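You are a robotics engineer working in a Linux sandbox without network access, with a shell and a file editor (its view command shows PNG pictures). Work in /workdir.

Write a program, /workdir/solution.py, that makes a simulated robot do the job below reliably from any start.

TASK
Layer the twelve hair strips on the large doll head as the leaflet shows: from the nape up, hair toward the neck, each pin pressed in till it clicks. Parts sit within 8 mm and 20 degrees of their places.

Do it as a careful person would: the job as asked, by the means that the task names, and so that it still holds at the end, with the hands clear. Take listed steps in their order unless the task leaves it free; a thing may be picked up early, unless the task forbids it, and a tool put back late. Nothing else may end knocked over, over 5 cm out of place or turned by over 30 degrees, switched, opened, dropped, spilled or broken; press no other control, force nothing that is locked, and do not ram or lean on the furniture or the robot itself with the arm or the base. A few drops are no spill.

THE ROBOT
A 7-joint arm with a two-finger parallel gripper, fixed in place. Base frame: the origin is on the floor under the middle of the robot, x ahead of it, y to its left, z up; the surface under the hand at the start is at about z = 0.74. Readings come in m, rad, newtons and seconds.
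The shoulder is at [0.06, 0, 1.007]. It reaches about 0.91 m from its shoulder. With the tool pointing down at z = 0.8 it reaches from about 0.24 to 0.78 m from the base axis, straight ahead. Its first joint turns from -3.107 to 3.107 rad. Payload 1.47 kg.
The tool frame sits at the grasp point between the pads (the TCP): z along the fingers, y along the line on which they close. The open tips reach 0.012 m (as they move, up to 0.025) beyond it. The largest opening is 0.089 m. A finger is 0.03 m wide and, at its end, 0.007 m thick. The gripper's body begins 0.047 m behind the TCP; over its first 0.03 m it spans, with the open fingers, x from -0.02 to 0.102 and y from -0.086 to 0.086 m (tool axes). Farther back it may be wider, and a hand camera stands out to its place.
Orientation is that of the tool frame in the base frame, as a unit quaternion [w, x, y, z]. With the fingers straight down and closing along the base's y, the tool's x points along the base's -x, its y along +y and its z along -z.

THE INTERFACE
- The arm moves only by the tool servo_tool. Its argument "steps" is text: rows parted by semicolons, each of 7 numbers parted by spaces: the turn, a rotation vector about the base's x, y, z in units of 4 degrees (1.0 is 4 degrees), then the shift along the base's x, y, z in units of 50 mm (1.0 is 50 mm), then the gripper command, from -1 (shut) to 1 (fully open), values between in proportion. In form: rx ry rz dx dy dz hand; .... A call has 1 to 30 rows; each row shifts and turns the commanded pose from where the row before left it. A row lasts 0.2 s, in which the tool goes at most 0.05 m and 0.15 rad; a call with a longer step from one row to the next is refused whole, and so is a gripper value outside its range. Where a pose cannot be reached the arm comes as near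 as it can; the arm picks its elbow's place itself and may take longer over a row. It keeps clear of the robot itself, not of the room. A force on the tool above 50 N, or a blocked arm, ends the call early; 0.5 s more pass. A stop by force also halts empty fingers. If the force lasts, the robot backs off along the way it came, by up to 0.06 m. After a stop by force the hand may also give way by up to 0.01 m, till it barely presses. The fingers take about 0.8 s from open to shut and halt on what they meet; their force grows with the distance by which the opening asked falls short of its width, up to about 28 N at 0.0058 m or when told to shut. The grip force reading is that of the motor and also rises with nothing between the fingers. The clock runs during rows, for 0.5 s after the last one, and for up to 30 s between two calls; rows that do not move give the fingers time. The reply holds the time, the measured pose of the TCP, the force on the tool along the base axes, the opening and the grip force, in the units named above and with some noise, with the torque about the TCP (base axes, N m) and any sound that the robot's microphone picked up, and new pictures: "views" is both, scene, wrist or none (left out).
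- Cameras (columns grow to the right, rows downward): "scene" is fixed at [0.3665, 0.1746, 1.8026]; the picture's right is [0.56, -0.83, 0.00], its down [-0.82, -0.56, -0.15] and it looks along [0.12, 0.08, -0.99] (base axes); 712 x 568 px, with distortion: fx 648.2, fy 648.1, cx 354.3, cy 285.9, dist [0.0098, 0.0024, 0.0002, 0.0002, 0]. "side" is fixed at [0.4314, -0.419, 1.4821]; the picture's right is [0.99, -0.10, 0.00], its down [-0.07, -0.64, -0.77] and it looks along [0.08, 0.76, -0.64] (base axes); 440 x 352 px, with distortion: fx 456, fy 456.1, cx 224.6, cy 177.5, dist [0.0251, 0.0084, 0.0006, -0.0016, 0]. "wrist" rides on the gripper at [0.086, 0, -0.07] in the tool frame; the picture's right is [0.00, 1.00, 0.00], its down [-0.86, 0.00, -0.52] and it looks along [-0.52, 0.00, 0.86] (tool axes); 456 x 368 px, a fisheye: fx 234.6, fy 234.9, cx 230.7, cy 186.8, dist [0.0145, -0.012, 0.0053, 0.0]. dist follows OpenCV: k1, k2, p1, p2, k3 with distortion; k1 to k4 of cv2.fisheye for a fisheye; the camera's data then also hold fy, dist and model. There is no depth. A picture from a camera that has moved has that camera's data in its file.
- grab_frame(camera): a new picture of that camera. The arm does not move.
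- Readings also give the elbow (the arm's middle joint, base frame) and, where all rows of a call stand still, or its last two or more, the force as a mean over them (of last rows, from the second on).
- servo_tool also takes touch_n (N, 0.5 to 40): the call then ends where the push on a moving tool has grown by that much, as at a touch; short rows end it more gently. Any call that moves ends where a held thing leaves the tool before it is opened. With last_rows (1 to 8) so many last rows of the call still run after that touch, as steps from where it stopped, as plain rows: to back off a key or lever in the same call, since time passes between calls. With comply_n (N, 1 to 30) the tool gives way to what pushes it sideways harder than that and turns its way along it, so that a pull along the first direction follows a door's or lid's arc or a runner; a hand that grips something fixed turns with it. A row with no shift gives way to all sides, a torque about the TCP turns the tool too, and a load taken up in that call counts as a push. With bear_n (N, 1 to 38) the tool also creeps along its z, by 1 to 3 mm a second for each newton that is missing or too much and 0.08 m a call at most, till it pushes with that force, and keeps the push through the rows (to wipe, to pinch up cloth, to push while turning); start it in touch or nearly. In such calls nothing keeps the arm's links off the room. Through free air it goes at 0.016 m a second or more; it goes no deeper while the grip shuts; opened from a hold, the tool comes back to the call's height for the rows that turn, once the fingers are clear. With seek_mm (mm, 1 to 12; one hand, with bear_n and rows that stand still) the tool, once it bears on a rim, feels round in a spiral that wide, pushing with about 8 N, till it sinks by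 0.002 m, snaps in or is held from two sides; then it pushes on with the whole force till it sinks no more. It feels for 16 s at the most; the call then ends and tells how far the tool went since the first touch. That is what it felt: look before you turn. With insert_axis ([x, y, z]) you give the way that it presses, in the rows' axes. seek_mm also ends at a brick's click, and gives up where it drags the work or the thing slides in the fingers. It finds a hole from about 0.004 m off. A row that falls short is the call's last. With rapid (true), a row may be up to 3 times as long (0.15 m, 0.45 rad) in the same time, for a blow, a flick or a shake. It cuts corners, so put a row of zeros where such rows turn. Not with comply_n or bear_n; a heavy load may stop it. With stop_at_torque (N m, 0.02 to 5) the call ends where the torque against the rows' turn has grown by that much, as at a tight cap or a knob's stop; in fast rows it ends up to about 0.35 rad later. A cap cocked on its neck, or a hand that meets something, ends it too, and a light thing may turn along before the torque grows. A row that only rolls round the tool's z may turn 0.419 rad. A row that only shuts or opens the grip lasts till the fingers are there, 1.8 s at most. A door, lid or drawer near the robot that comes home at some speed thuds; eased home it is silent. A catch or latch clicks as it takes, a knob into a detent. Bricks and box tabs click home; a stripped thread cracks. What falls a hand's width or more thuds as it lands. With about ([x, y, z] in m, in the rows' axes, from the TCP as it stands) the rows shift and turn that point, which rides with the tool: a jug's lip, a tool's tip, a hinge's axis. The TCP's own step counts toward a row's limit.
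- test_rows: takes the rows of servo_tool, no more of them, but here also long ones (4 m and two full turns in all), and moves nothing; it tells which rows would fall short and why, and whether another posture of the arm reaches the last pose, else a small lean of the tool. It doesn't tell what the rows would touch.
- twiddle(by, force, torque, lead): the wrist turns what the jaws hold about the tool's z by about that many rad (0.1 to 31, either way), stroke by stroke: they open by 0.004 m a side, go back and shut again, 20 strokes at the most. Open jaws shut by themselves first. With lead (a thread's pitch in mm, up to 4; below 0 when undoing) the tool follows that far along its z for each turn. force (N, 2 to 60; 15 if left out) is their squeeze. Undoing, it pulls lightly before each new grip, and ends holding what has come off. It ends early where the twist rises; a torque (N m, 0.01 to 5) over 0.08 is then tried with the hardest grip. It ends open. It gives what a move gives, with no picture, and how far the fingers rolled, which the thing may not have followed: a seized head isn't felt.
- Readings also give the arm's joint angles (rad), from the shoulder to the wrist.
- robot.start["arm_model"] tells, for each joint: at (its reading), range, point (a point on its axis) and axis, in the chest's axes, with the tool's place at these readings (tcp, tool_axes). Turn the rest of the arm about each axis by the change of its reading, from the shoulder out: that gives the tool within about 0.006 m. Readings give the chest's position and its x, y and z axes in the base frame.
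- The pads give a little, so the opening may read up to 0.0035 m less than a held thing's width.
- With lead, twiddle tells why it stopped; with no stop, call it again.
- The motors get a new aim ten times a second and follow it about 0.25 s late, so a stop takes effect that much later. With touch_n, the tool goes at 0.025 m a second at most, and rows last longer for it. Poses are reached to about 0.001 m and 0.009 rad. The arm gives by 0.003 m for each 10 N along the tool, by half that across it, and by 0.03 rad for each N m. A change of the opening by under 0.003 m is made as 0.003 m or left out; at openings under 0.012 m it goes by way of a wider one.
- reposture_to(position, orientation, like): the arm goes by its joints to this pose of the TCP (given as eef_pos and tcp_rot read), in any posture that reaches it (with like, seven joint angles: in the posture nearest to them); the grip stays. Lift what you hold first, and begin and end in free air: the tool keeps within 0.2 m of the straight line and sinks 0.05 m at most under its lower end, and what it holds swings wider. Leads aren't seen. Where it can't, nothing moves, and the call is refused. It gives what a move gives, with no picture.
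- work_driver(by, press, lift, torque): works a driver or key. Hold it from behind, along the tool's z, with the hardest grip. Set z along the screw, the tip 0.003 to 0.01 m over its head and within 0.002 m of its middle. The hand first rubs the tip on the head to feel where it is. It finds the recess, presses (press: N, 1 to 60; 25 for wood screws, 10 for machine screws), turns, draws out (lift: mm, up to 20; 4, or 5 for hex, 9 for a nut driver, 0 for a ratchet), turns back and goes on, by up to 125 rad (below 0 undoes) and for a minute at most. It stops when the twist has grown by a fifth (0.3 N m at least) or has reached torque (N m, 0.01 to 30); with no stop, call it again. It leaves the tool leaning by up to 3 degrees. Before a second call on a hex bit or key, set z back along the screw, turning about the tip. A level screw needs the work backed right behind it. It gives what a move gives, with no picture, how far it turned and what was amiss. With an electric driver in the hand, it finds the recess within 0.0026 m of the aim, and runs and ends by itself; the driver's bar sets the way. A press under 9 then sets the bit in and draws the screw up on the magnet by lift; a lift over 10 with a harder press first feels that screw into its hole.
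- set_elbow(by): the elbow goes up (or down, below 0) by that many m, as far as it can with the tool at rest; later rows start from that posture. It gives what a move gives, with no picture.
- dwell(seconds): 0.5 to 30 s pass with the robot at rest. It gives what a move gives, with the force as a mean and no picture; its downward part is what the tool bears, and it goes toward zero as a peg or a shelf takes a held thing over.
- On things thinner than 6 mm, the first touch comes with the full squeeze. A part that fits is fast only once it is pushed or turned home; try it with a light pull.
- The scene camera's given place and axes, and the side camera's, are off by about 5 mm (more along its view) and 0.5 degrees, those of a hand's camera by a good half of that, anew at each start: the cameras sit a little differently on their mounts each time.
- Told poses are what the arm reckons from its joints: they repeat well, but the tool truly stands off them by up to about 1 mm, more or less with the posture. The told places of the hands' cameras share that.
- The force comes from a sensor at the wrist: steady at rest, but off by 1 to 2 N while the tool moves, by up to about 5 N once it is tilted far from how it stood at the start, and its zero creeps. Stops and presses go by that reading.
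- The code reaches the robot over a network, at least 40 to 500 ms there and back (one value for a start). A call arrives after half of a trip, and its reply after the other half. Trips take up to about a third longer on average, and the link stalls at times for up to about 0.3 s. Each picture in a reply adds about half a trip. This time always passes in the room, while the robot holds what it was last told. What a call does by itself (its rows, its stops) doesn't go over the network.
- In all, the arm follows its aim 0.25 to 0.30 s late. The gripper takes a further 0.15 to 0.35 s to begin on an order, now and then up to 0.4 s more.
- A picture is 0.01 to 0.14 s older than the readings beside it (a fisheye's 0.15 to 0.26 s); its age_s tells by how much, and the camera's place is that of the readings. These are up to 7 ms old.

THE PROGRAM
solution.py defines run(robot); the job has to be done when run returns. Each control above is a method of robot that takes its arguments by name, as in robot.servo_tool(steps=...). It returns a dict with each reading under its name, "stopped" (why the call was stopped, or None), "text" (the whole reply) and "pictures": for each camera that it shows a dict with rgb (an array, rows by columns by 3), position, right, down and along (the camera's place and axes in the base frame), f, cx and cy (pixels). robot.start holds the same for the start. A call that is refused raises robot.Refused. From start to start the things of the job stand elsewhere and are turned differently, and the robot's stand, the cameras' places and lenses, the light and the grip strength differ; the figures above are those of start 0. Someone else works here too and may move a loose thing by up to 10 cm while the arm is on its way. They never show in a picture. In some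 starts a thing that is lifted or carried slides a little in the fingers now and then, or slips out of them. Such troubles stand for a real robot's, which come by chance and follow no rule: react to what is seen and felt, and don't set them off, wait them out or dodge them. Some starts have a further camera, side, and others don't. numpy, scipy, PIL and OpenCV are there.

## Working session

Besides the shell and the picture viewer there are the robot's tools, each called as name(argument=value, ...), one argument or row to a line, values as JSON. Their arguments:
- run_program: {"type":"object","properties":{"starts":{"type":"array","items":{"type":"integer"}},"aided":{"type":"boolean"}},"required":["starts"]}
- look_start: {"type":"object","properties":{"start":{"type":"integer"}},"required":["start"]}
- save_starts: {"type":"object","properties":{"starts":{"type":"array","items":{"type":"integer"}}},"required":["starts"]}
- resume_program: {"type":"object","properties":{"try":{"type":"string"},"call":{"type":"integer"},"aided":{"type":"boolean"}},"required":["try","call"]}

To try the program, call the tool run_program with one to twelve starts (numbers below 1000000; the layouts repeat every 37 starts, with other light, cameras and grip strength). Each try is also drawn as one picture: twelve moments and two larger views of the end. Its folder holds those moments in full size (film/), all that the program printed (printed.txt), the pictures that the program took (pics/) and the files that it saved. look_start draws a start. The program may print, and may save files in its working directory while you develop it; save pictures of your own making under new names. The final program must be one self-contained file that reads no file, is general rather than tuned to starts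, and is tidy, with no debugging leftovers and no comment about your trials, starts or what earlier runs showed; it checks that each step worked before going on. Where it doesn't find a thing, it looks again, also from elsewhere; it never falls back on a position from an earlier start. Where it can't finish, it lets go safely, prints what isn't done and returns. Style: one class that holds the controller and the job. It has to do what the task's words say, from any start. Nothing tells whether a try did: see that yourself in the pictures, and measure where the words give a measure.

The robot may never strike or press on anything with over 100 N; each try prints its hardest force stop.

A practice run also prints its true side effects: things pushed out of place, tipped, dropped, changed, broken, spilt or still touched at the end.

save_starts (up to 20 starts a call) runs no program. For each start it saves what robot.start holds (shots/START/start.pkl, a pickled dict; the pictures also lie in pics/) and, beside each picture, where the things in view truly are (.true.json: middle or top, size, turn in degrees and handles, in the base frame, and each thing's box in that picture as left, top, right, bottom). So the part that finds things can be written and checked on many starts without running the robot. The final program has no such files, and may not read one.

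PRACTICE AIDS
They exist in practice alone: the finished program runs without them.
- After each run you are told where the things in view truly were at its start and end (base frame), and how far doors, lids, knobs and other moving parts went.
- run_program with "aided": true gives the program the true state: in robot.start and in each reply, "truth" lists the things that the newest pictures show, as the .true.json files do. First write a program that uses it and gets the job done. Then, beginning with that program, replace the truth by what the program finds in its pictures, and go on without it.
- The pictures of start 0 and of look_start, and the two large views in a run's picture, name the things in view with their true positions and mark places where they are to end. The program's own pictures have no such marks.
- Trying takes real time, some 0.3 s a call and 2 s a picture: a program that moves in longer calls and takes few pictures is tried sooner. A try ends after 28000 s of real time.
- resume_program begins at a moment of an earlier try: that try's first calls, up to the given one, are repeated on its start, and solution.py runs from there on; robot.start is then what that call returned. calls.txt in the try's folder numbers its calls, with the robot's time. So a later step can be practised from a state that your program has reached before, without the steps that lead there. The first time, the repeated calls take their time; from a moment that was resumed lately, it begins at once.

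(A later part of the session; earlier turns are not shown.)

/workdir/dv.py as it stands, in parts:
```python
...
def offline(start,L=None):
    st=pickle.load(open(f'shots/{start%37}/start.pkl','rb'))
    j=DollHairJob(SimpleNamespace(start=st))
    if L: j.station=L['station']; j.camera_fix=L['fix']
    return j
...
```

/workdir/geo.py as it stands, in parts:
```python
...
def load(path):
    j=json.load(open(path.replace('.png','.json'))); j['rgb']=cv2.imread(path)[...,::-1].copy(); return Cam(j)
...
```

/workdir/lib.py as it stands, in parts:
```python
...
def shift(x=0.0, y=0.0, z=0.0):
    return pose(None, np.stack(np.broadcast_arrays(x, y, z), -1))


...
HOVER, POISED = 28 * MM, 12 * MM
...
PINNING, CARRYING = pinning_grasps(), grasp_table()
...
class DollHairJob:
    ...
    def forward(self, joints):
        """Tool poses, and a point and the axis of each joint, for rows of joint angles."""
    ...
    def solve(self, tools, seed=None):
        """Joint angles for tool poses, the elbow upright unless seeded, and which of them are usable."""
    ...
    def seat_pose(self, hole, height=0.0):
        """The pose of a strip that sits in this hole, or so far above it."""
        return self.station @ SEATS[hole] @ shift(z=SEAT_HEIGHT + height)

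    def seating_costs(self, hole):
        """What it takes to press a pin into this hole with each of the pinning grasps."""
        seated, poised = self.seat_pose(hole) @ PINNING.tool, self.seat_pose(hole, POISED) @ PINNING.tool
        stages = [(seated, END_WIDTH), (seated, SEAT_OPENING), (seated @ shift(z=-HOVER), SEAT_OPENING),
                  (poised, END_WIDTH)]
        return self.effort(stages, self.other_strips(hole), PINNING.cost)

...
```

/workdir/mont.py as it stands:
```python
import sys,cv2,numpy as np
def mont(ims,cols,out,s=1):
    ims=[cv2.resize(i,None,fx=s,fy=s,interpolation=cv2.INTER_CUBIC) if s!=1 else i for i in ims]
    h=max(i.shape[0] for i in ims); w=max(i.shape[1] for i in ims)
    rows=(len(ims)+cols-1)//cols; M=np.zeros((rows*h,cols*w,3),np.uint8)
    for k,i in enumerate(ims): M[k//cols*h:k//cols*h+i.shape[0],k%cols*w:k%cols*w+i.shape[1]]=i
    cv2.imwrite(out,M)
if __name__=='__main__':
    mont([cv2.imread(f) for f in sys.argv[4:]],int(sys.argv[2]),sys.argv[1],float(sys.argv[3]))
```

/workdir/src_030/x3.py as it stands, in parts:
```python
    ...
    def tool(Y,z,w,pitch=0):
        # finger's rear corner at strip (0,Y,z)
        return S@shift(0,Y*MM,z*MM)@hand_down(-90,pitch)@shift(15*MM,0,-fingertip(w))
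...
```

```bash
cd /workdir && cat > t68.py <<'EOF'
from dv import *
import glob,re
ev=[]; low=[]
for f in sorted(glob.glob('runs/0[23]*/full.txt')):
    R=[]
    for l in open(f):
        m=re.findall(r'\[([^\]]*)\]',l); R.append((int(l.split()[0]),np.array(m[0].split(),float),np.array(m[1].split(','),float)))
    for a,b in zip(R,R[1:]):
        d=np.linalg.norm(a[1]-b[1])
        if b[0]==a[0]+1 and 0.002<d<0.035:
            if abs(b[2][2]-a[2][2])>0.25: ev.append((f.split('/')[1][4:],b[0],round(d*1e3),a[2][3],b[2][3],round(b[2][2]-a[2][2],2),a[2][5]))
            elif min(a[2][3],b[2][3])<0.6: low.append(min(a[2][3],b[2][3]))
print(len(ev)); [print(*e) for e in ev if e[0]!='start166' or e[1]<900][:0]
print(np.histogram(low,np.arange(0.3,0.62,0.04)))
lay=pickle.load(open('lay.pkl','rb'))
for s in range(37):
    j=offline(s); j.station=lay[s]['station']; out=[]
    for h in range(12):
        j.seated=list(range(h)); c=j.seating_costs(h); hov=j.seat_pose(h)@PINNING.tool@shift(z=-HOVER); J,u=j.solve(hov)
        cand=c<c.min()+3
        if (cand&~u).any() or not np.isfinite(c.min()): out.append('h%d ok%d bad%d best%s left %.1f/%.1f'%(h,(cand&u).sum(),(cand&~u).sum(),'OK' if u[c.argmin()] else 'BAD',np.where(u,c,np.inf).min(),c.min()))
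    if out: print(s,out)
EOF
OMP_NUM_THREADS=1 python t68.py
```

```text
12
start124 668 6 1.43 1.42 0.58 0.9
start129 659 13 1.75 1.66 -0.48 0.79
start129 900 27 0.74 0.41 -0.58 1.63
start130 768 34 0.88 0.78 0.32 1.21
start130 808 11 1.0 0.81 -0.3 0.82
start145 178 28 2.86 2.98 -0.27 0.01
start145 607 34 1.72 1.76 0.32 1.03
start159 513 11 1.6 1.28 -0.27 0.53
start166 662 28 0.73 0.35 -0.79 1.71
start166 838 28 0.74 0.38 -0.84 1.69
start167 401 35 0.69 1.15 0.29 1.12
start175 597 27 0.83 0.35 0.31 1.83
(array([ 2, 10, 20, 25, 41, 48, 49]), array([0.3 , 0.34, 0.38, 0.42, 0.46, 0.5 , 0.54, 0.58]))
0 ['h9 ok6 bad1 bestBAD left 1.2/1.1', 'h10 ok8 bad2 bestOK left 0.1/0.1', 'h11 ok8 bad2 bestOK left 0.1/0.1']
1 ['h9 ok6 bad2 bestBAD left 0.5/0.2', 'h10 ok9 bad1 bestOK left 0.0/0.0']
2 ['h6 ok13 bad1 bestOK left 0.0/0.0', 'h9 ok6 bad1 bestOK left 0.5/0.5', 'h10 ok11 bad1 bestOK left 0.0/0.0', 'h11 ok12 bad2 bestOK left 0.0/0.0']
3 ['h9 ok4 bad2 bestBAD left 2.1/1.5', 'h11 ok6 bad1 bestOK left 0.7/0.7']
4 ['h9 ok10 bad2 bestOK left 0.0/0.0', 'h10 ok12 bad2 bestOK left 0.0/0.0', 'h11 ok10 bad2 bestOK left 0.0/0.0']
6 ['h6 ok10 bad2 bestOK left 0.0/0.0', 'h9 ok4 bad2 bestBAD left 2.1/1.5', 'h11 ok8 bad2 bestOK left 0.1/0.1']
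8 ['h2 ok6 bad2 bestOK left 0.6/0.6']
11 ['h3 ok12 bad2 bestOK left 0.0/0.0', 'h6 ok6 bad2 bestBAD left 1.2/0.9', 'h10 ok8 bad2 bestOK left 0.1/0.1', 'h11 ok13 bad1 bestOK left 0.0/0.0']
12 ['h10 ok10 bad2 bestOK left 0.0/0.0']
16 ['h10 ok9 bad1 bestOK left 0.0/0.0']
17 ['h10 ok10 bad2 bestOK left 0.0/0.0']
18 ['h6 ok13 bad1 bestOK left 0.0/0.0', 'h7 ok10 bad2 bestOK left 0.0/0.0', 'h9 ok7 bad2 bestOK left 0.6/0.6']
21 ['h6 ok7 bad1 bestOK left 0.2/0.2', 'h11 ok7 bad2 bestBAD left 0.5/0.4']
23 ['h6 ok8 bad2 bestOK left 0.1/0.1', 'h9 ok4 bad2 bestBAD left 3.3/2.5', 'h11 ok8 bad2 bestOK left 0.1/0.1']
25 ['h10 ok8 bad2 bestBAD left 0.1/0.0']
27 ['h6 ok10 bad2 bestOK left 0.0/0.0', 'h9 ok4 bad2 bestBAD left 2.1/1.5']
29 ['h9 ok4 bad2 bestBAD left 2.1/1.3', 'h10 ok12 bad2 bestOK left 0.0/0.0']
30 ['h9 ok6 bad2 bestBAD left 1.2/0.9', 'h10 ok8 bad2 bestOK left 0.1/0.1', 'h11 ok8 bad2 bestOK left 0.1/0.1']
31 ['h9 ok8 bad2 bestOK left 0.1/0.1']
32 ['h6 ok11 bad1 bestOK left 0.0/0.0', 'h7 ok12 bad2 bestOK left 0.0/0.0']
33 ['h9 ok8 bad2 bestOK left 0.1/0.1', 'h10 ok8 bad1 bestOK left 0.1/0.1']
34 ['h9 ok12 bad2 bestOK left 0.0/0.0']
36 ['h10 ok12 bad2 bestOK left 0.0/0.0']
```

```bash
cd /workdir && cat > t69.py <<'EOF'
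from dv import *
import re
L=pickle.load(open('runs/030_start166/log.pkl','rb')); j=offline(166,L); j.seated=list(range(9))
c=j.seating_costs(9); hov=j.seat_pose(9)@PINNING.tool@shift(z=-HOVER); J,u=j.solve(hov); J0,_=j.solve(j.seat_pose(9)@PINNING.tool)
for k in range(0,len(c),2): print(round(np.degrees(np.arctan2(-PINNING.tool[k,1,2],-PINNING.tool[k,2,2]))),c[k].round(1),u[k],hov[k,:3,3].round(4),J[k].round(2),J0[k,3].round(2))
for l in open('runs/030_start166/full.txt'):
    if int(l.split()[0]) in (648,661,662,665):
        m=re.findall(r'\[([^\]]*)\]',l); p=np.array(m[0].split(),float); q=np.array(m[1].split(','),float); T,P,_=j.forward(q[None]); print(q,((T[0,:3,3]-p)*1e3).round(1),np.linalg.norm(P[0,5]-P[0,0]).round(4))
for a in (0.1,0.2,0.3,0.35,0.42,0.5,0.56,0.6,0.7): T,P,_=j.forward(np.array([[0,1,0,a,0,1,0]])); print(a,np.linalg.norm(P[0,5]-P[0,0]).round(4),end='; ')
EOF
OMP_NUM_THREADS=1 python t69.py; grep -A1 "^89[89] \|^90[01] " runs/021_start129/full.txt | head -4 | cut -c1-150;  grep "^59[678] " runs/030_start175/full.txt | cut -c1-150
```

```text
-14 inf False [0.6867 0.207  0.9071] [ 0.07  1.31  0.33  0.3   0.21  2.13 -0.08] 0.3
-7 inf False [0.6831 0.2033 0.911 ] [ 0.06  1.29  0.33  0.3   0.24  2.06 -0.07] 0.3
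0 inf False [0.6791 0.1999 0.9143] [ 0.05  1.28  0.3   0.3   0.29  1.98 -0.07] 0.3
7 0.5 False [0.6746 0.1969 0.917 ] [ 0.06  1.21  0.17  0.39  0.43  1.87 -0.11] 0.73
14 0.6 True [0.6699 0.1942 0.9191] [ 0.05  0.85  0.09  1.02  0.52  1.53 -0.25] 1.11
21 1.2 True [0.6648 0.1919 0.9206] [ 0.04  0.68  0.09  1.31  0.58  1.31 -0.32] 1.35
28 2.1 True [0.6594 0.1901 0.9214] [ 0.04  0.55  0.09  1.53  0.66  1.12 -0.4 ] 1.55
35 3.3 True [0.654  0.1887 0.9214] [ 0.05  0.45  0.09  1.71  0.76  0.94 -0.48] 1.7
42 4.7 True [0.6487 0.188  0.9207] [ 0.07  0.37  0.09  1.86  0.9   0.78 -0.59] 1.83
49 6.6 True [0.6437 0.1879 0.9192] [ 0.1   0.31  0.09  1.97  1.08  0.63 -0.73] 1.93
[ 0.1   1.13  0.03  0.56  0.55  1.8  -0.17] [-0.7  2.1  1.5] 0.6468
[ 0.11  1.05  0.02  0.73  0.55  1.71 -0.21] [ 0.3 -2.  -0.1] 0.6401
[ 0.2   1.26 -0.77  0.35  1.28  2.01 -0.22] [ 0.8 -1.2  1.7] 0.6487
[ 0.2   1.24 -0.66  0.37  1.17  1.99 -0.21] [-0.2  0.9  1.6] 0.6488
0.1 0.6417; 0.2 0.6457; 0.3 0.6481; 0.35 0.6487; 0.42 0.6489; 0.5 0.6481; 0.56 0.6468; 0.6 0.6457; 0.7 0.6417; 898 1611.7 [0.6579 0.2478 0.9065] [0.36, 0.96, 0.01, 0.75, 0.07, 1.63, 0.36] [0.8 1.6 0.5] 0.0179 
899 1613.0 [0.6581 0.2463 0.9074] [0.36, 0.96, 0.01, 0.74, 0.07, 1.63, 0.36] [0.9  0.59 0.31] 0.0253 
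900 1615.4 [0.6619 0.2465 0.9343] [0.48, 1.13, -0.57, 0.41, 0.57, 1.86, 0.26] [ 1.1 -0.3  0.4] 0.0253 
901 1616.5 [0.6618 0.2464 0.9341] [0.48, 1.13, -0.57, 0.41, 0.57, 1.86, 0.26] [ 1.1 -0.3  0.5] 0.0253 
596 1152.9 [0.3426 0.5097 0.8973] [0.85, 0.96, 0.12, 0.83, 0.29, 1.83, -0.86] [ 1.76  1.92 -0.52] 0.0247 
597 1154.8 [0.3576 0.5126 0.9192] [0.8, 1.21, 0.43, 0.35, 0.04, 2.06, -0.74] [ 1.8  1.3 -0.2] 0.0247 
598 1155.9 [0.3573 0.5126 0.9193] [0.8, 1.21, 0.43, 0.35, 0.04, 2.06, -0.74] [ 1.6  1.5 -0.3] 0.0247 
```

```bash
cd /workdir; cat src/f_plan.py; cat src/c_arm.py
```

```text
    # ---------------------------------------------------------------- planning

    def effort(self, stages, strips, costs):
        """Adds to the costs how tight and awkward the stages (tool poses, openings) are; infinite if impossible.

        The arm has to reach the first stage and the last."""
        costs, spare = np.array(costs, float), np.full(len(costs), 1.0)
        for tools, opening in stages:
            alive = np.isfinite(costs) & (spare > 0)
            fingers, hand = self.hand_clearance(tools[alive], np.broadcast_to(opening, costs.shape)[alive], strips)
            spare[alive] = np.min([spare[alive], fingers - 1.2 * MM, (hand - 3 * MM) / 3], 0)
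        costs += np.where(spare > 0, 2.5 * np.clip(1 - spare / (3 * MM), 0, 1) ** 2, np.inf)
        for tools, _ in (stages[0], stages[-1]):
            alive = np.isfinite(costs)
            if alive.any():
                joints, usable = self.solve(tools[alive])
                strain = 0.4 * joints[:, 2] ** 2 + 2 * np.maximum([0.75, 0.5] - joints[:, [3, 5]], 0).sum(1)
                strain += np.maximum(np.abs(joints[:, 4]) - 1, 0)
                arm = self.arm_clearance(joints)
                costs[alive] += np.where(usable & (arm > 5 * MM), strain + np.maximum(1 - arm / 0.025, 0), np.inf)
        return costs

    def wariness(self, tools):
        """A cost for tool poses like those from which a pick or a push has failed."""
        costs = np.zeros(len(tools))
        for failed in self.mishaps:
            apart = np.linalg.norm(tools[:, :3, 3] - failed[:3, 3], axis=1)
            costs += 3 * np.exp(-(apart / 0.012) ** 2 - (angle_between(tools, failed) / 15) ** 2)
        return costs

    def can_come_to(self, tool, opening):
        """Whether a straight move from free air leads to this pose."""
        return self.way_out(tool, self.solve(tool[None])[0][0], opening) is not None

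    def seat_pose(self, hole, height=0.0):
        """The pose of a strip that sits in this hole, or so far above it."""
        return self.station @ SEATS[hole] @ shift(z=SEAT_HEIGHT + height)

    def seating_costs(self, hole):
        """What it takes to press a pin into this hole with each of the pinning grasps."""
        seated, poised = self.seat_pose(hole) @ PINNING.tool, self.seat_pose(hole, POISED) @ PINNING.tool
        stages = [(seated, END_WIDTH), (seated, SEAT_OPENING), (seated @ shift(z=-HOVER), SEAT_OPENING),
                  (poised, END_WIDTH)]
        return self.effort(stages, self.other_strips(hole), PINNING.cost)

    @staticmethod
    def lift(frames):
        """The first move with a strip: along its pin if it stands on it, as the pin may be in a hole; else up."""
        return pose(None, 14 * MM * np.where(frames[..., 2:3, 2] > 0.9, frames[..., :3, 2], [0, 0, 1]))

    def picking_costs(self, frames, grasps, costs, strips):
        """What it takes to pick strips up with these grasps, and the opening to come with."""
        tools, best = frames @ grasps.tool, []
        for gap, reluctance in ((10 * MM, 0), (6 * MM, 0.6)):
            opening = grasps.width + gap
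            stages = [(tools, opening), (shift(z=MM) @ tools, grasps.width), (self.lift(frames) @ tools, grasps.width),
                      (tools @ shift(z=-HOVER / 2), opening), (tools @ shift(z=-HOVER), opening)]
            best.append(self.effort(stages, strips, costs + reluctance))
        return np.minimum(*best), grasps.width + np.where(best[0] <= best[1], 10 * MM, 6 * MM)

    def best_pick(self, strip, grasps, costs, limit):
        """The easiest of these grasps that the hand can come to, or None if none costs less than the limit."""
        useful = (costs < limit) & ((strip.frame @ grasps.tool)[:, 2, 2] < -0.3)
        others, grasps, costs = self.other_strips(strip), grasps[useful], costs[useful]
        tools = strip.frame @ grasps.tool
        tips = apply(tools, hand_points(grasps.width + 6 * MM)[:, TIP_CORNERS])
        raised = np.maximum(2.2 * MM - self.room_distance(tips).min(1), 0)
        tools = shift(z=raised) @ tools
        grasps.tool = inverse(strip.frame) @ tools
        costs = costs + 1.5 * raised / MM + self.wariness(tools) + strip.failures * self.chance.random(len(costs))
        order = np.flatnonzero(raised < 1.8 * MM)
        order, best = order[np.argsort(costs[order], kind="stable")], None
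        for some in np.split(order, range(200, len(order), 200)):
            if not len(some) or limit < costs[some[0]]:
                break
            totals, openings = self.picking_costs(strip.frame, grasps[some], costs[some], others)
            for k in np.argsort(totals)[:4]:
                if totals[k] < limit and self.can_come_to(tools[some[k]] @ shift(z=-HOVER), openings[k]):
                    limit = totals[k]
                    best = SimpleNamespace(strip=strip, start=tools[some[k]], grasp=grasps[some[k]],
                                           opening=openings[k], cost=totals[k])
        return best

    def free_places(self):
        """Level frames on the table at which a strip could lie, and how near each comes to other things."""
        if self.places is None:
            x, y, yaw = np.array(list(product(range(-120, 215, 15), range(-195, 226, 15), range(0, 360, 30)))).T
            places = self.station @ shift(x * MM, y * MM) @ turn("z", yaw) @ shift(y=-19 * MM)
            body = apply(places @ LYING, STRIP_BODY[[0, 2, 5, 10, 13, -1, -6, -13, -18, -31, -36]])
            body[..., 2] = self.station[2, 3] + 12 * MM
            flat = apply(inverse(self.station), body)
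            room = np.minimum(self.room_distance(body, table=False), flat[..., 0] - TABLE_FRONT - 20 * MM)
            room = np.minimum(room, flat[..., 1] - TABLE_SEAM - 8 * MM).min(1)
            places, room = places[room > 8 * MM], room[room > 8 * MM]
            self.places = places, np.maximum(30 * MM - room, 0) / (10 * MM) + self.crampedness(places @ LYING, ())
        places, costs = self.places
        room = self.strips_distance(apply(places @ LYING, STRIP_BODY[::4]), self.other_strips()).min(1)
        costs = np.where(room > 12 * MM, costs + np.maximum(35 * MM - room, 0) / (10 * MM), np.inf)
        order = np.argsort(costs)[:np.isfinite(costs).sum()]
        return places[order], costs[order]

    def best_puts(self, hole, way):
        """Tool poses at which to let go of the held strip, each with the pose in which it should come to rest.

        First come those from which it can be taken again, to be turned over or pinned into this hole."""
        places, costs = self.free_places()
        others, opening, tools = self.other_strips(), way.openings[0], places @ way.tools
        rests, grasp = ((places @ ON_ITS_BACK, TURNING) if way.on_back
                        else (places @ LYING, PINNING[[self.seating_costs(hole).argmin()]]))
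        costs = costs + self.chance.random(len(costs)) * (0.3 if way.poor[0] < 5 else 1.5)
        totals = np.full(len(places), np.inf)
        for some in np.split(np.arange(len(places)), range(250, len(places), 250)):
            if not len(some) or totals.min() < costs[some].min() + 0.5:
                break
            totals[some] = self.effort([(tools[some], opening), (tools[some] @ shift(z=-HOVER), opening),
                                        (shift(z=HOVER) @ tools[some], opening)], others, costs[some])
            some = some[np.isfinite(totals[some])]
            again, _ = self.picking_costs(rests[some], grasp.repeat(len(some)), np.zeros(len(some)), others)
            totals[some] += np.minimum(again, 10)
        order = np.argsort(totals)[:np.isfinite(totals).sum()]
        return list(zip(tools[order], rests[order]))

    def crampedness(self, frames, strips):
        """How hard it is for the hand to come at strips in these poses, 0 at best."""
        spots = apply(frames, np.array([[0, 19, 0], [-16, -12, 0], [16, -12, 0], [-14, 52, 0], [14, 52, 0]]) * MM)
        spots[..., 2] = self.station[2, 3] + 12 * MM
        room = np.minimum(self.room_distance(spots, table=False), self.strips_distance(spots, strips) + 6 * MM)
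        x, y, _ = np.moveaxis(apply(inverse(self.station), spots), -1, 0)
        under = np.maximum(0.115 - np.hypot(x - np.clip(x, -0.03, 0), y), 0)
        brink = np.maximum(TABLE_FRONT + 20 * MM - x, 0)
        far = np.maximum(np.linalg.norm((spots - self.model_points[0])[..., :2], axis=-1) - 0.69, 0)
        tight = np.maximum(np.array([42, 12, 12, 12, 12]) * MM - room, 0) + 0.6 * under + brink + 0.3 * far
        return tight @ np.array([4, 1.5, 1.5, 1, 1]) / (40 * MM)

    def push_starts(self, strip):
        """Poses of the shut hand beside a strip, level directions in which it would push it, and their costs."""
        body, centre = apply(strip.frame, STRIP_BODY), apply(strip.frame, STRIP_CENTRE)[0]
        yaws, (pitch, roll) = np.repeat(np.arange(0, 360, 15), len(PUSH_LEANS)), np.tile(PUSH_LEANS.T, 24)
        attitudes = hand_down(yaws, pitch, roll) @ shift(z=-fingertip(0))
        usable = self.solve(pose(None, centre) @ attitudes)[1]
        usable &= self.hand_clearance(pose(None, centre) @ attitudes, 0)[1] > -20 * MM
        which, side, offset, level = np.array(list(product(np.flatnonzero(usable), (0, 90, 180, 270),
                                                           (-18, -9, 0, 9, 18), (1.5, 15.5)))).reshape(-1, 4).T
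        which = which.astype(int)
        heading = turn("z", yaws[which] + side)
        ways = heading[:, :3, 0]
        tools = pose(None, centre + heading[:, :3, 1] * offset[:, None] * MM) @ attitudes[which]
        tools[:, 2, 3] += self.station[2, 3] + level * MM - apply(tools, FINGERTIPS)[..., 2].min(1)
        touch = finger_travel(shift(z=2.5 * MM) @ tools, ways, body).min(1)
        near = finger_travel(tools, ways, body, 3.5 * MM).min(1)
        useful = np.isfinite(touch) & (touch - np.nan_to_num(near) < 20 * MM)
        tools, ways = pose(None, ways[useful] * near[useful, None]) @ tools[useful], ways[useful]
        costs = ((np.hypot(pitch, roll)[which] / 40) ** 2 + 0.6 * (side % 180 == 0) + 0.3 * (level > 2)
                 + np.abs(offset) / 40)
        if strip.frame[2, 2] > 0.85:
            costs += 6 * np.clip(-0.3 - heading[:, :3, 0] @ strip.frame[:3, 1], 0, 0.5)
        others, tips = self.other_strips(strip), apply(tools, FINGERTIPS)
        room = np.minimum(self.room_distance(tips), self.strips_distance(tips, others)).min(1)
        keep = (room > 1.4 * MM) & (room < 3 * MM) & ((level[useful] < 2) | (self.room_distance(tips).min(1) < 3 * MM))
        tools, ways, costs = tools[keep], ways[keep], costs[useful][keep]
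        keep = self.hand_clearance(tools, 0, others)[1] > 4 * MM
        return tools[keep], ways[keep], costs[keep]

    def pushed(self, frames, tools, ways):
        """Where strips get to between the shut fingers and the fixture, and how far the fingers reach into them."""
        each, aside = np.arange(len(frames)), MM * np.array([[1, 0, 0], [0, 1, 0], [-1, 0, 0], [0, -1, 0]])
        for _ in range(2):
            points = apply(frames, STRIP_BODY)
            travel = finger_travel(tools, ways, points)
            travel[travel < -12 * MM] = np.inf
            depths = np.maximum(-travel.min(1), 0)
            frames = give_way(frames, points[each, travel.argmin(1)], ways * depths[:, None])
            points = apply(frames, STRIP_RIM)
            gaps = self.fixture_distance(points + [0, 0, 1.5 * MM], table=False)
            contacts = points[each, gaps.argmin(1)]
            normals = self.fixture_distance(contacts[:, None] + aside, table=False) @ aside / (2 * MM * MM)
            frames = give_way(frames, contacts, normals * np.maximum(-gaps.min(1), 0)[:, None])
        return frames, depths

    def best_push(self, strip):
        """How to push a strip to where the hand has more room: the tool poses at the start and the end, or None."""
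        tools, ways, costs = self.push_starts(strip)
        costs = costs + self.wariness(tools) + self.chance.random(len(costs)) * (0.1 + 0.5 * strip.pushes)
        some = np.argsort(costs + self.chance.random(len(costs)))[:1500]
        tools, ways, costs, others = tools[some], ways[some], costs[some], self.other_strips(strip)

        frames, options, alive = np.tile(strip.frame, (len(tools), 1, 1)), [], np.arange(len(tools))
        rim, before = apply(strip.frame, STRIP_RIM), self.crampedness(strip.frame, others)
        front = min(apply(inverse(self.station), rim)[:, 0].min() - MM, TABLE_FRONT + 18 * MM)
        apart = min(self.strips_distance(rim, others).min(), 0) - 3 * MM
        per_metre = np.where(apply(tools, FINGERTIPS)[..., 2].min(1) > self.station[2, 3] + 8 * MM, 25, 6)
        for length in np.arange(1, 25) * 5 * MM:
            ends = pose(None, ways[alive] * length) @ tools[alive]
            frames, depths = self.pushed(frames, ends, ways[alive])
            points, tips = apply(frames, STRIP_RIM), apply(ends, FINGERTIPS)
            free = (depths < 3.5 * MM) & (self.room_distance(points, table=False).min(1) > -4 * MM)
            free &= (self.room_distance(tips).min(1) > 1.4 * MM) & (self.strips_distance(tips, others).min(1) > MM)
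            free &= self.strips_distance(points, others).min(1) > apart
            free &= apply(inverse(self.station), points)[..., 0].min(1) > front
            moved = np.linalg.norm(points - rim, axis=-1).max(1)[free] > 12 * MM
            alive, frames, ends = alive[free], frames[free], ends[free]
            totals = costs[alive] / 2 + self.crampedness(frames, others) - before + per_metre[alive] * length
            options += zip(totals[moved], alive[moved], ends[moved])
        options.sort(key=lambda option: option[0])
        for first in range(0, min(len(options), 2400), 200):
            totals, which, ends = map(np.array, zip(*options[first:first + 200]))
            starts = tools[which]
            stages = [starts, (starts + ends) / 2, starts @ shift(z=-HOVER), ends @ shift(z=-HOVER), ends]
            totals += self.effort([(shift(z=2 * MM) @ stage, 0) for stage in stages], others, np.zeros(len(totals))) / 2
            for k in np.argsort(totals)[:min(4, np.isfinite(totals).sum())]:
                if self.can_come_to(starts[k] @ shift(z=-HOVER), MM):
                    return SimpleNamespace(strip=strip, start=starts[k], end=ends[k], grasp=None, cost=totals[k])
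        return None


class DollHairJob:
    """Drives the arm and does the job."""

    def __init__(self, robot):
        self.robot = robot
        start = robot.start
        model, chest = start["arm_model"], pose(np.transpose(start["chest axes"]), start["chest position"])
        u, _, vt = np.linalg.svd(np.transpose(model["tool_axes"]))
        self.model_joints, self.limits = np.array(model["at"]), np.array(model["range"])
        self.model_points = apply(chest, np.array(model["point"]))
        self.model_axes = unit(np.array(model["axis"]) @ chest[:3, :3].T)
        self.model_tool = chest @ pose(u @ vt, model["tcp"])
< truncated lines 230-244 >
...ard(self, joints):
        """Tool poses, and a point and the axis of each joint, for rows of joint angles."""
        frame, points, axes = np.tile(np.eye(4), (len(joints), 1, 1)), [], []
        for k, (point, axis) in enumerate(zip(self.model_points, self.model_axes)):
            points.append(frame[:, :3, :3] @ point + frame[:, :3, 3])
            axes.append(frame[:, :3, :3] @ axis)
            angle = (joints[:, k] - self.model_joints[k])[:, None, None]
            cross = np.cross(np.eye(3), axis)
            spin = np.eye(3) + np.sin(angle) * cross + (1 - np.cos(angle)) * (cross @ cross)
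            frame = frame @ pose(spin, point - spin @ point)
        return frame @ self.model_tool, np.stack(points, 1), np.stack(axes, 1)

    def solve(self, tools, seed=None):
        """Joint angles for tool poses, the elbow upright unless seeded, and which of them are usable."""
        if seed is None:
            away = tools[:, :3, 3] - 0.2 * tools[:, :3, 2] - self.model_points[0]
            bearing = np.arctan2(away[:, 1], away[:, 0])
            yaw = np.arctan2(tools[:, 1, 0] + tools[:, 0, 1], tools[:, 0, 0] - tools[:, 1, 1])
            joints = np.tile([0, 0.3, 0, 1.7, 0, 1.1, 0], (len(tools), 1))
            joints[:, 0], joints[:, 6] = bearing, (bearing - yaw + np.pi) % (2 * np.pi) - np.pi
        else:
            joints = np.broadcast_to(seed, (len(tools), 7)).copy()
        low, high = self.limits[:, 0] + 0.04, self.limits[:, 1] - 0.04
        for step in range(26):
            at, points, axes = self.forward(joints)
            error = np.c_[tools[:, :3, 3] - at[:, :3, 3],
                          0.3 * Rotation.from_matrix(tools[:, :3, :3] @ np.swapaxes(at[:, :3, :3], 1, 2)).as_rotvec()]
            columns = np.concatenate([np.cross(axes, at[:, None, :3, 3] - points), 0.3 * axes], 2)
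            wish = np.zeros_like(joints)
            if seed is None and step < 20:
                wish[:, 2], wish[:, 4] = -0.4 * joints[:, 2], -0.1 * joints[:, 4]
                wish[:, 6] = np.clip(joints[:, 6], -2.8, 2.8) - joints[:, 6]
            rest = error - (wish[:, None] @ columns)[:, 0]
            gram = np.swapaxes(columns, 1, 2) @ columns + 2e-4 * np.eye(6)
            change = wish + (columns @ np.linalg.solve(gram, rest[..., None]))[..., 0]
            change *= np.minimum(1, 0.35 / (np.abs(change).max(1, keepdims=True) + 1e-9))
            joints = np.clip(joints + change, low, high)
        usable = np.linalg.norm(error, axis=1) < 0.5 * MM
        if seed is None:
            usable &= (joints[:, 3] > 0.42) & (np.abs(joints[:, 2]) < 1.7) & (self.self_clearance(joints) > 0)
        return joints, usable

    def self_clearance(self, joints):
        """Room between the hand and the robot's own column, upper arm and forearm."""
        tools, points, _ = self.forward(joints)
        probes = apply(tools, np.array([[0.09, 0, -0.077], [0, 0, -0.03], [0, 0, -0.11], [0, 0, -0.2]]))
        radii = np.array([0.03, 0.06, 0.055, 0.05])
        shoulder, elbow, wrist = points[:, 0], points[:, 3], points[:, 5]
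        room = []
        for a, b, radius, count in ((shoulder - [0, 0, 0.4], shoulder, 0.09, 4), (shoulder, elbow, 0.08, 4),
                                    (elbow, wrist, 0.06, 2)):
            along, offset = (b - a)[:, None], probes[:, :count] - a[:, None]
            t = np.clip((offset * along).sum(-1) / (along ** 2).sum(-1), 0, 1)[..., None]
            room.append((np.linalg.norm(offset - t * along, axis=-1) - radius - radii[:count]).min(1))
        return np.min(room, 0)

    # ---------------------------------------------------------------- clearance

    def fixture_distance(self, points, table=True):
        """Distance from points to the table, the head on its stand and the racks."""
        p = (points - self.station[:3, 3]) @ self.station[:3, :3]
        p[..., 1] = np.abs(p[..., 1])
        distance = p[..., 2] + (0 if table else 1)
        for box in FIXTURE_BOXES:
            np.minimum(distance, box_distance(p, box), out=distance)
        for ball in FIXTURE_BALLS:
            np.minimum(distance, np.sqrt(((p - ball[:3]) ** 2).sum(-1)) - ball[3], out=distance)
        return distance

    def room_distance(self, points, table=True):
        """Distance from points to the fixture, the leaflets, the wall and the neighbours' things."""
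        p = (points - self.station[:3, 3]) @ self.station[:3, :3]
        distance = np.minimum((p @ LEAFLET_NORMALS.T - LEAFLET_OFFSETS).max(-1) - 7 * MM, WALL_X - p[..., 0])
        for box in NEIGHBOUR_BOXES:
            np.minimum(distance, box_distance(p, box), out=distance)
        return np.minimum(distance, self.fixture_distance(points, table))

    @staticmethod
    def strips_distance(points, strips):
        """Distance from points to the nearest of these strip poses; it is exact up to 45 mm."""
        distance = np.full(points.shape[:-1], 1.0)
        for strip in strips:
            near = ((points - apply(strip, STRIP_MIDDLE)) ** 2).sum(-1) < 0.075 ** 2
            local = apply(inverse(strip), points[near])
            distance[near] = np.min([distance[near]] + [box_distance(local, box) for box in STRIP_BOXES], 0)
        return distance

    def hand_clearance(self, tools, opening, strips=()):
        """For each tool pose the room round the fingers and the room round the rest of the hand."""
        points = apply(tools, hand_points(opening))
        room = np.minimum(self.room_distance(points), self.strips_distance(points, strips)) - HAND[:, 3]
        return room[:, HAND[:, 3] == 0].min(1), room[:, HAND[:, 3] > 0].min(1)

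    def arm_clearance(self, joints):
        """For each posture the room round the wrist and the forearm."""
        _, points, axes = self.forward(joints)
        wrist = pose(np.stack([np.cross(axes[:, 5], axes[:, 4]), axes[:, 5], axes[:, 4]], -1), points[:, 5])
        balls = apply(wrist, FOREARM[:, :3])
        centre = apply(self.station, HEAD_CENTRE[None])
        head = np.linalg.norm(balls - centre, axis=-1) - HEAD_RADIUS - self.hair_margin()
        return (np.minimum(self.room_distance(balls), head) - FOREARM[:, 3]).min(1)

    def travel_clearance(self, tools, opening=None):
        """The least room round the hand and what it holds, for each tool pose."""
        if self.station is None:
            return tools[:, 2, 3] - TABLE_Z - 0.25
        room = np.minimum(*self.hand_clearance(tools, opening or max(self.opening, self.width), self.other_strips()))
        if self.held is not None:
            points = apply(tools @ self.held, STRIP_BODY)
            room = np.minimum(room, self.room_distance(points).min(1))
            room = np.minimum(room, self.strips_distance(points, self.other_strips()).min(1))
        return room

    def other_strips(self, but=None):
        """The poses of the known strips, leaving out one that is loose or the one in a hole."""
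        return ([strip.frame for strip in self.loose if strip is not but]
                + [self.station @ SEATS[hole] for hole in self.seated if hole != but])

    # ---------------------------------------------------------------- motion

    def note(self, reply):
        """Takes in the readings and the sounds of a reply: a pin snaps as it latches and pops as it comes loose."""
        w, x, y, z = reply["tcp_rot"]
        self.tool = pose(Rotation.from_quat([x, y, z, w]).as_matrix(), reply["eef_pos"])
        self.joints = np.array(reply["joint angles"])
        self.width, self.stopped = reply["grip_width"], reply.get("stopped")
        self.force = np.array(reply.get("mean force") or reply["wrist_force"])
        heard = "".join(line for line in reply["text"].splitlines() if line.startswith("heard"))
        self.clicked = self.clicked or "snap" in heard
        self.latched += heard.count("snap") - heard.count("pop")

    def send(self, poses, **options):
        """Sends poses, the first being the present aim, as rows."""
        grip = np.clip(2 * self.opening / FULL_OPENING - 1, -1, 1)
        spins = Rotation.from_matrix(poses[1:, :3, :3] @ np.swapaxes(poses[:-1, :3, :3], 1, 2)).as_rotvec(degrees=True)
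        rows = np.c_[spins / 4, np.diff(poses[:, :3, 3], axis=0) / 0.05, np.full(len(spins), grip)]
        self.note(self.robot.servo_tool(steps="; ".join(" ".join(f"{v:.5f}" for v in row) for row in rows), **options))
        self.aim = poses[-1]
        if self.stopped:
            passed = np.concatenate([straight_line(a, b, 21) for a, b in zip(poses[:-1], poses[1:])])
            miss = np.linalg.norm(passed[:, :3, 3] - self.tool[:3, 3], axis=1) + MM * angle_between(passed, self.tool)
            self.aim = passed[miss.argmin()]

    def move(self, *targets, step=0.03, rest=0, **options):
        """Goes straight through the targets; True if nothing stopped it."""
        poses = [self.aim]
        for target in targets:
            rows = max(np.linalg.norm(target[:3, 3] - poses[-1][:3, 3]) / step, angle_between(target, poses[-1]) / 7)
            poses += list(straight_line(poses[-1], target, max(1, int(np.ceil(rows - 1e-6))) + 1)[1:])
        poses = np.array(poses + [poses[-1]] * rest)
        for first in range(0, len(poses) - 1, 30):
            self.send(poses[first:first + 31], **options)
            if self.stopped:
                return False
        return True

    def set_opening(self, opening):
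        self.opening = opening
        self.move(self.aim)

    def is_at(self, target, distance=3 * MM, degrees=1.5):
        """Whether the tool stands that near to a pose."""
        return np.linalg.norm((self.tool - target)[:3, 3]) < distance and angle_between(self.tool, target) < degrees

    def settle(self):
        """In free air, makes up for what the commanded pose has drifted from the aim in stops."""
        target = self.aim
        for _ in range(2):
            if not self.is_at(target, 0.6 * MM, 0.6):
                self.aim = self.tool
                self.move(target, rest=1)

    def way_out(self, tool, joints, opening=None):
        """A pose in free air, and its posture, that a straight move joins to this one; None if there is none."""
        room = self.travel_clearance(tool[None], opening)[0]
        if room >= FREE_AIR or self.station is None:
            return tool, joints
        inward = (self.model_points[0] - tool[:3, 3]) * [1, 1, 0]
        off_head = (tool[:3, 3] - self.station[:3, 3]) * [1, 1, 0]
        ways = unit(np.array([[0, 0, 1], -tool[:3, 2], unit(inward) + [0, 0, 1], unit(inward) + [0, 0, 0.4],
                              unit(off_head) + [0, 0, 1], unit(off_head) + [0, 0, 0.3]]))
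        lengths = np.arange(1, 16) * 0.01
        tools = (pose(None, ways[:, None] * lengths[:, None]) @ tool).reshape(-1, 4, 4)
        rooms = self.travel_clearance(tools, opening).reshape(len(ways), -1)
        postures, usable = self.solve(tools, joints)
        open_way = np.cumprod(usable.reshape(rooms.shape) & (rooms > min(room, 0.01) - 0.5 * MM), axis=1) > 0
        merit = np.where(open_way, np.minimum(rooms, FREE_AIR) - 0.02 * lengths, -1).ravel()
        best = merit.argmax()
        return (tools[best], postures[best]) if merit[best] > 0.6 * FREE_AIR else None

    def posture_clearance(self, joints):
        """The least room in each posture, with allowances for the arm and for the robot's own body."""
        room = np.minimum(self.travel_clearance(self.forward(joints)[0]), self.self_clearance(joints) + FREE_AIR)
        return room if self.station is None else np.minimum(room, self.arm_clearance(joints) + 0.5 * FREE_AIR)

    def swing_is_clear(self, a, b):
        room = self.posture_clearance(np.linspace(a, b, 3 + int(np.abs(b - a).max() / 0.05)))
        return room.min() >= min(0.6 * FREE_AIR, room[0] - MM, room[-1] - MM)

    def route(self, a, b):
        """Postures through which the arm swings clear from a to b; None if none is found."""
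        if self.swing_is_clear(a, b):
            return [b]
        stops = (np.array([a, (a + b) / 2, b])[:, None] + RAISES).reshape(-1, 7)
        stops = np.clip(stops, self.limits[:, 0] + 0.1, self.limits[:, 1] - 0.1)
        stops = np.vstack([a, b, stops[self.posture_clearance(stops) > FREE_AIR]])
        between = range(2, len(stops))
        paths = [[0, k, 1] for k in between] + [[0, *pair, 1] for pair in permutations(between, 2)]
        is_clear = cache(lambda i, j: self.swing_is_clear(stops[i], stops[j]))
        for path in sorted(paths, key=lambda path: len(path) + np.abs(np.diff(stops[path], axis=0)).sum()):
            if all(map(is_clear, path[:-1], path[1:])):
                return stops[path[1:]]
        return None

    def swing(self, joints, target=None):
        """Goes by the joints to a posture, whose tool pose is the target."""
        target = self.forward(joints[None])[0][0] if target is None else target
        x, y, z, w = Rotation.from_matrix(target[:3, :3]).as_quat().tolist()
        try:
            self.note(self.robot.reposture_to(position=target[:3, 3].tolist(), orientation=[w, x, y, z],
                                              like=joints.tolist()))
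            self.aim = self.tool if self.stopped else target
        except self.robot.Refused:
            path = np.linspace(self.joints, joints, 2 + int(np.abs(joints - self.joints).max() / 0.3))
            self.move(*self.forward(path)[0][1:-1], target)
        if not self.stopped and self.is_at(target, 0.03, 8):
            self.settle()
        if self.stopped or not self.is_at(target):
            self.aim = self.tool
            return False
        return True

    def go(self, target):
        """Brings the tool to the target by way of free air; True if it got there."""
        (posture,), (usable,) = self.solve(target[None])
        if not usable:
            return False
        if not self.is_at(self.aim, MM, 0.8):
            self.aim = self.tool
        if self.station is not None and np.abs(posture - self.joints).max() < 0.6:
            line = straight_line(self.aim, target, 20)
            room, arm = self.travel_clearance(line), self.arm_clearance(self.solve(line, self.joints)[0])
            if room.min() >= min(0.012, room[0], room[-1]) - 0.5 * MM and arm.min() >= min(0.03, arm[0] - MM) and (
                    arm[-1] > min(0.05, self.arm_clearance(posture[None])[0] - 2 * MM)):
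                return self.move(target, rest=1) and self.is_at(target)
        leave = self.way_out(self.aim, self.joints)
        if leave and leave[0] is not self.aim:
            self.move(leave[0])
        enter, posture = self.way_out(target, posture) or (target, posture)
        for _ in range(4):
            stops = self.route(self.joints, posture)
            if stops is None or not self.swing(stops[0], enter if len(stops) == 1 else None):
                break
            if len(stops) == 1:
                return enter is target or (self.move(target, rest=1) and self.is_at(target))
        return False
```

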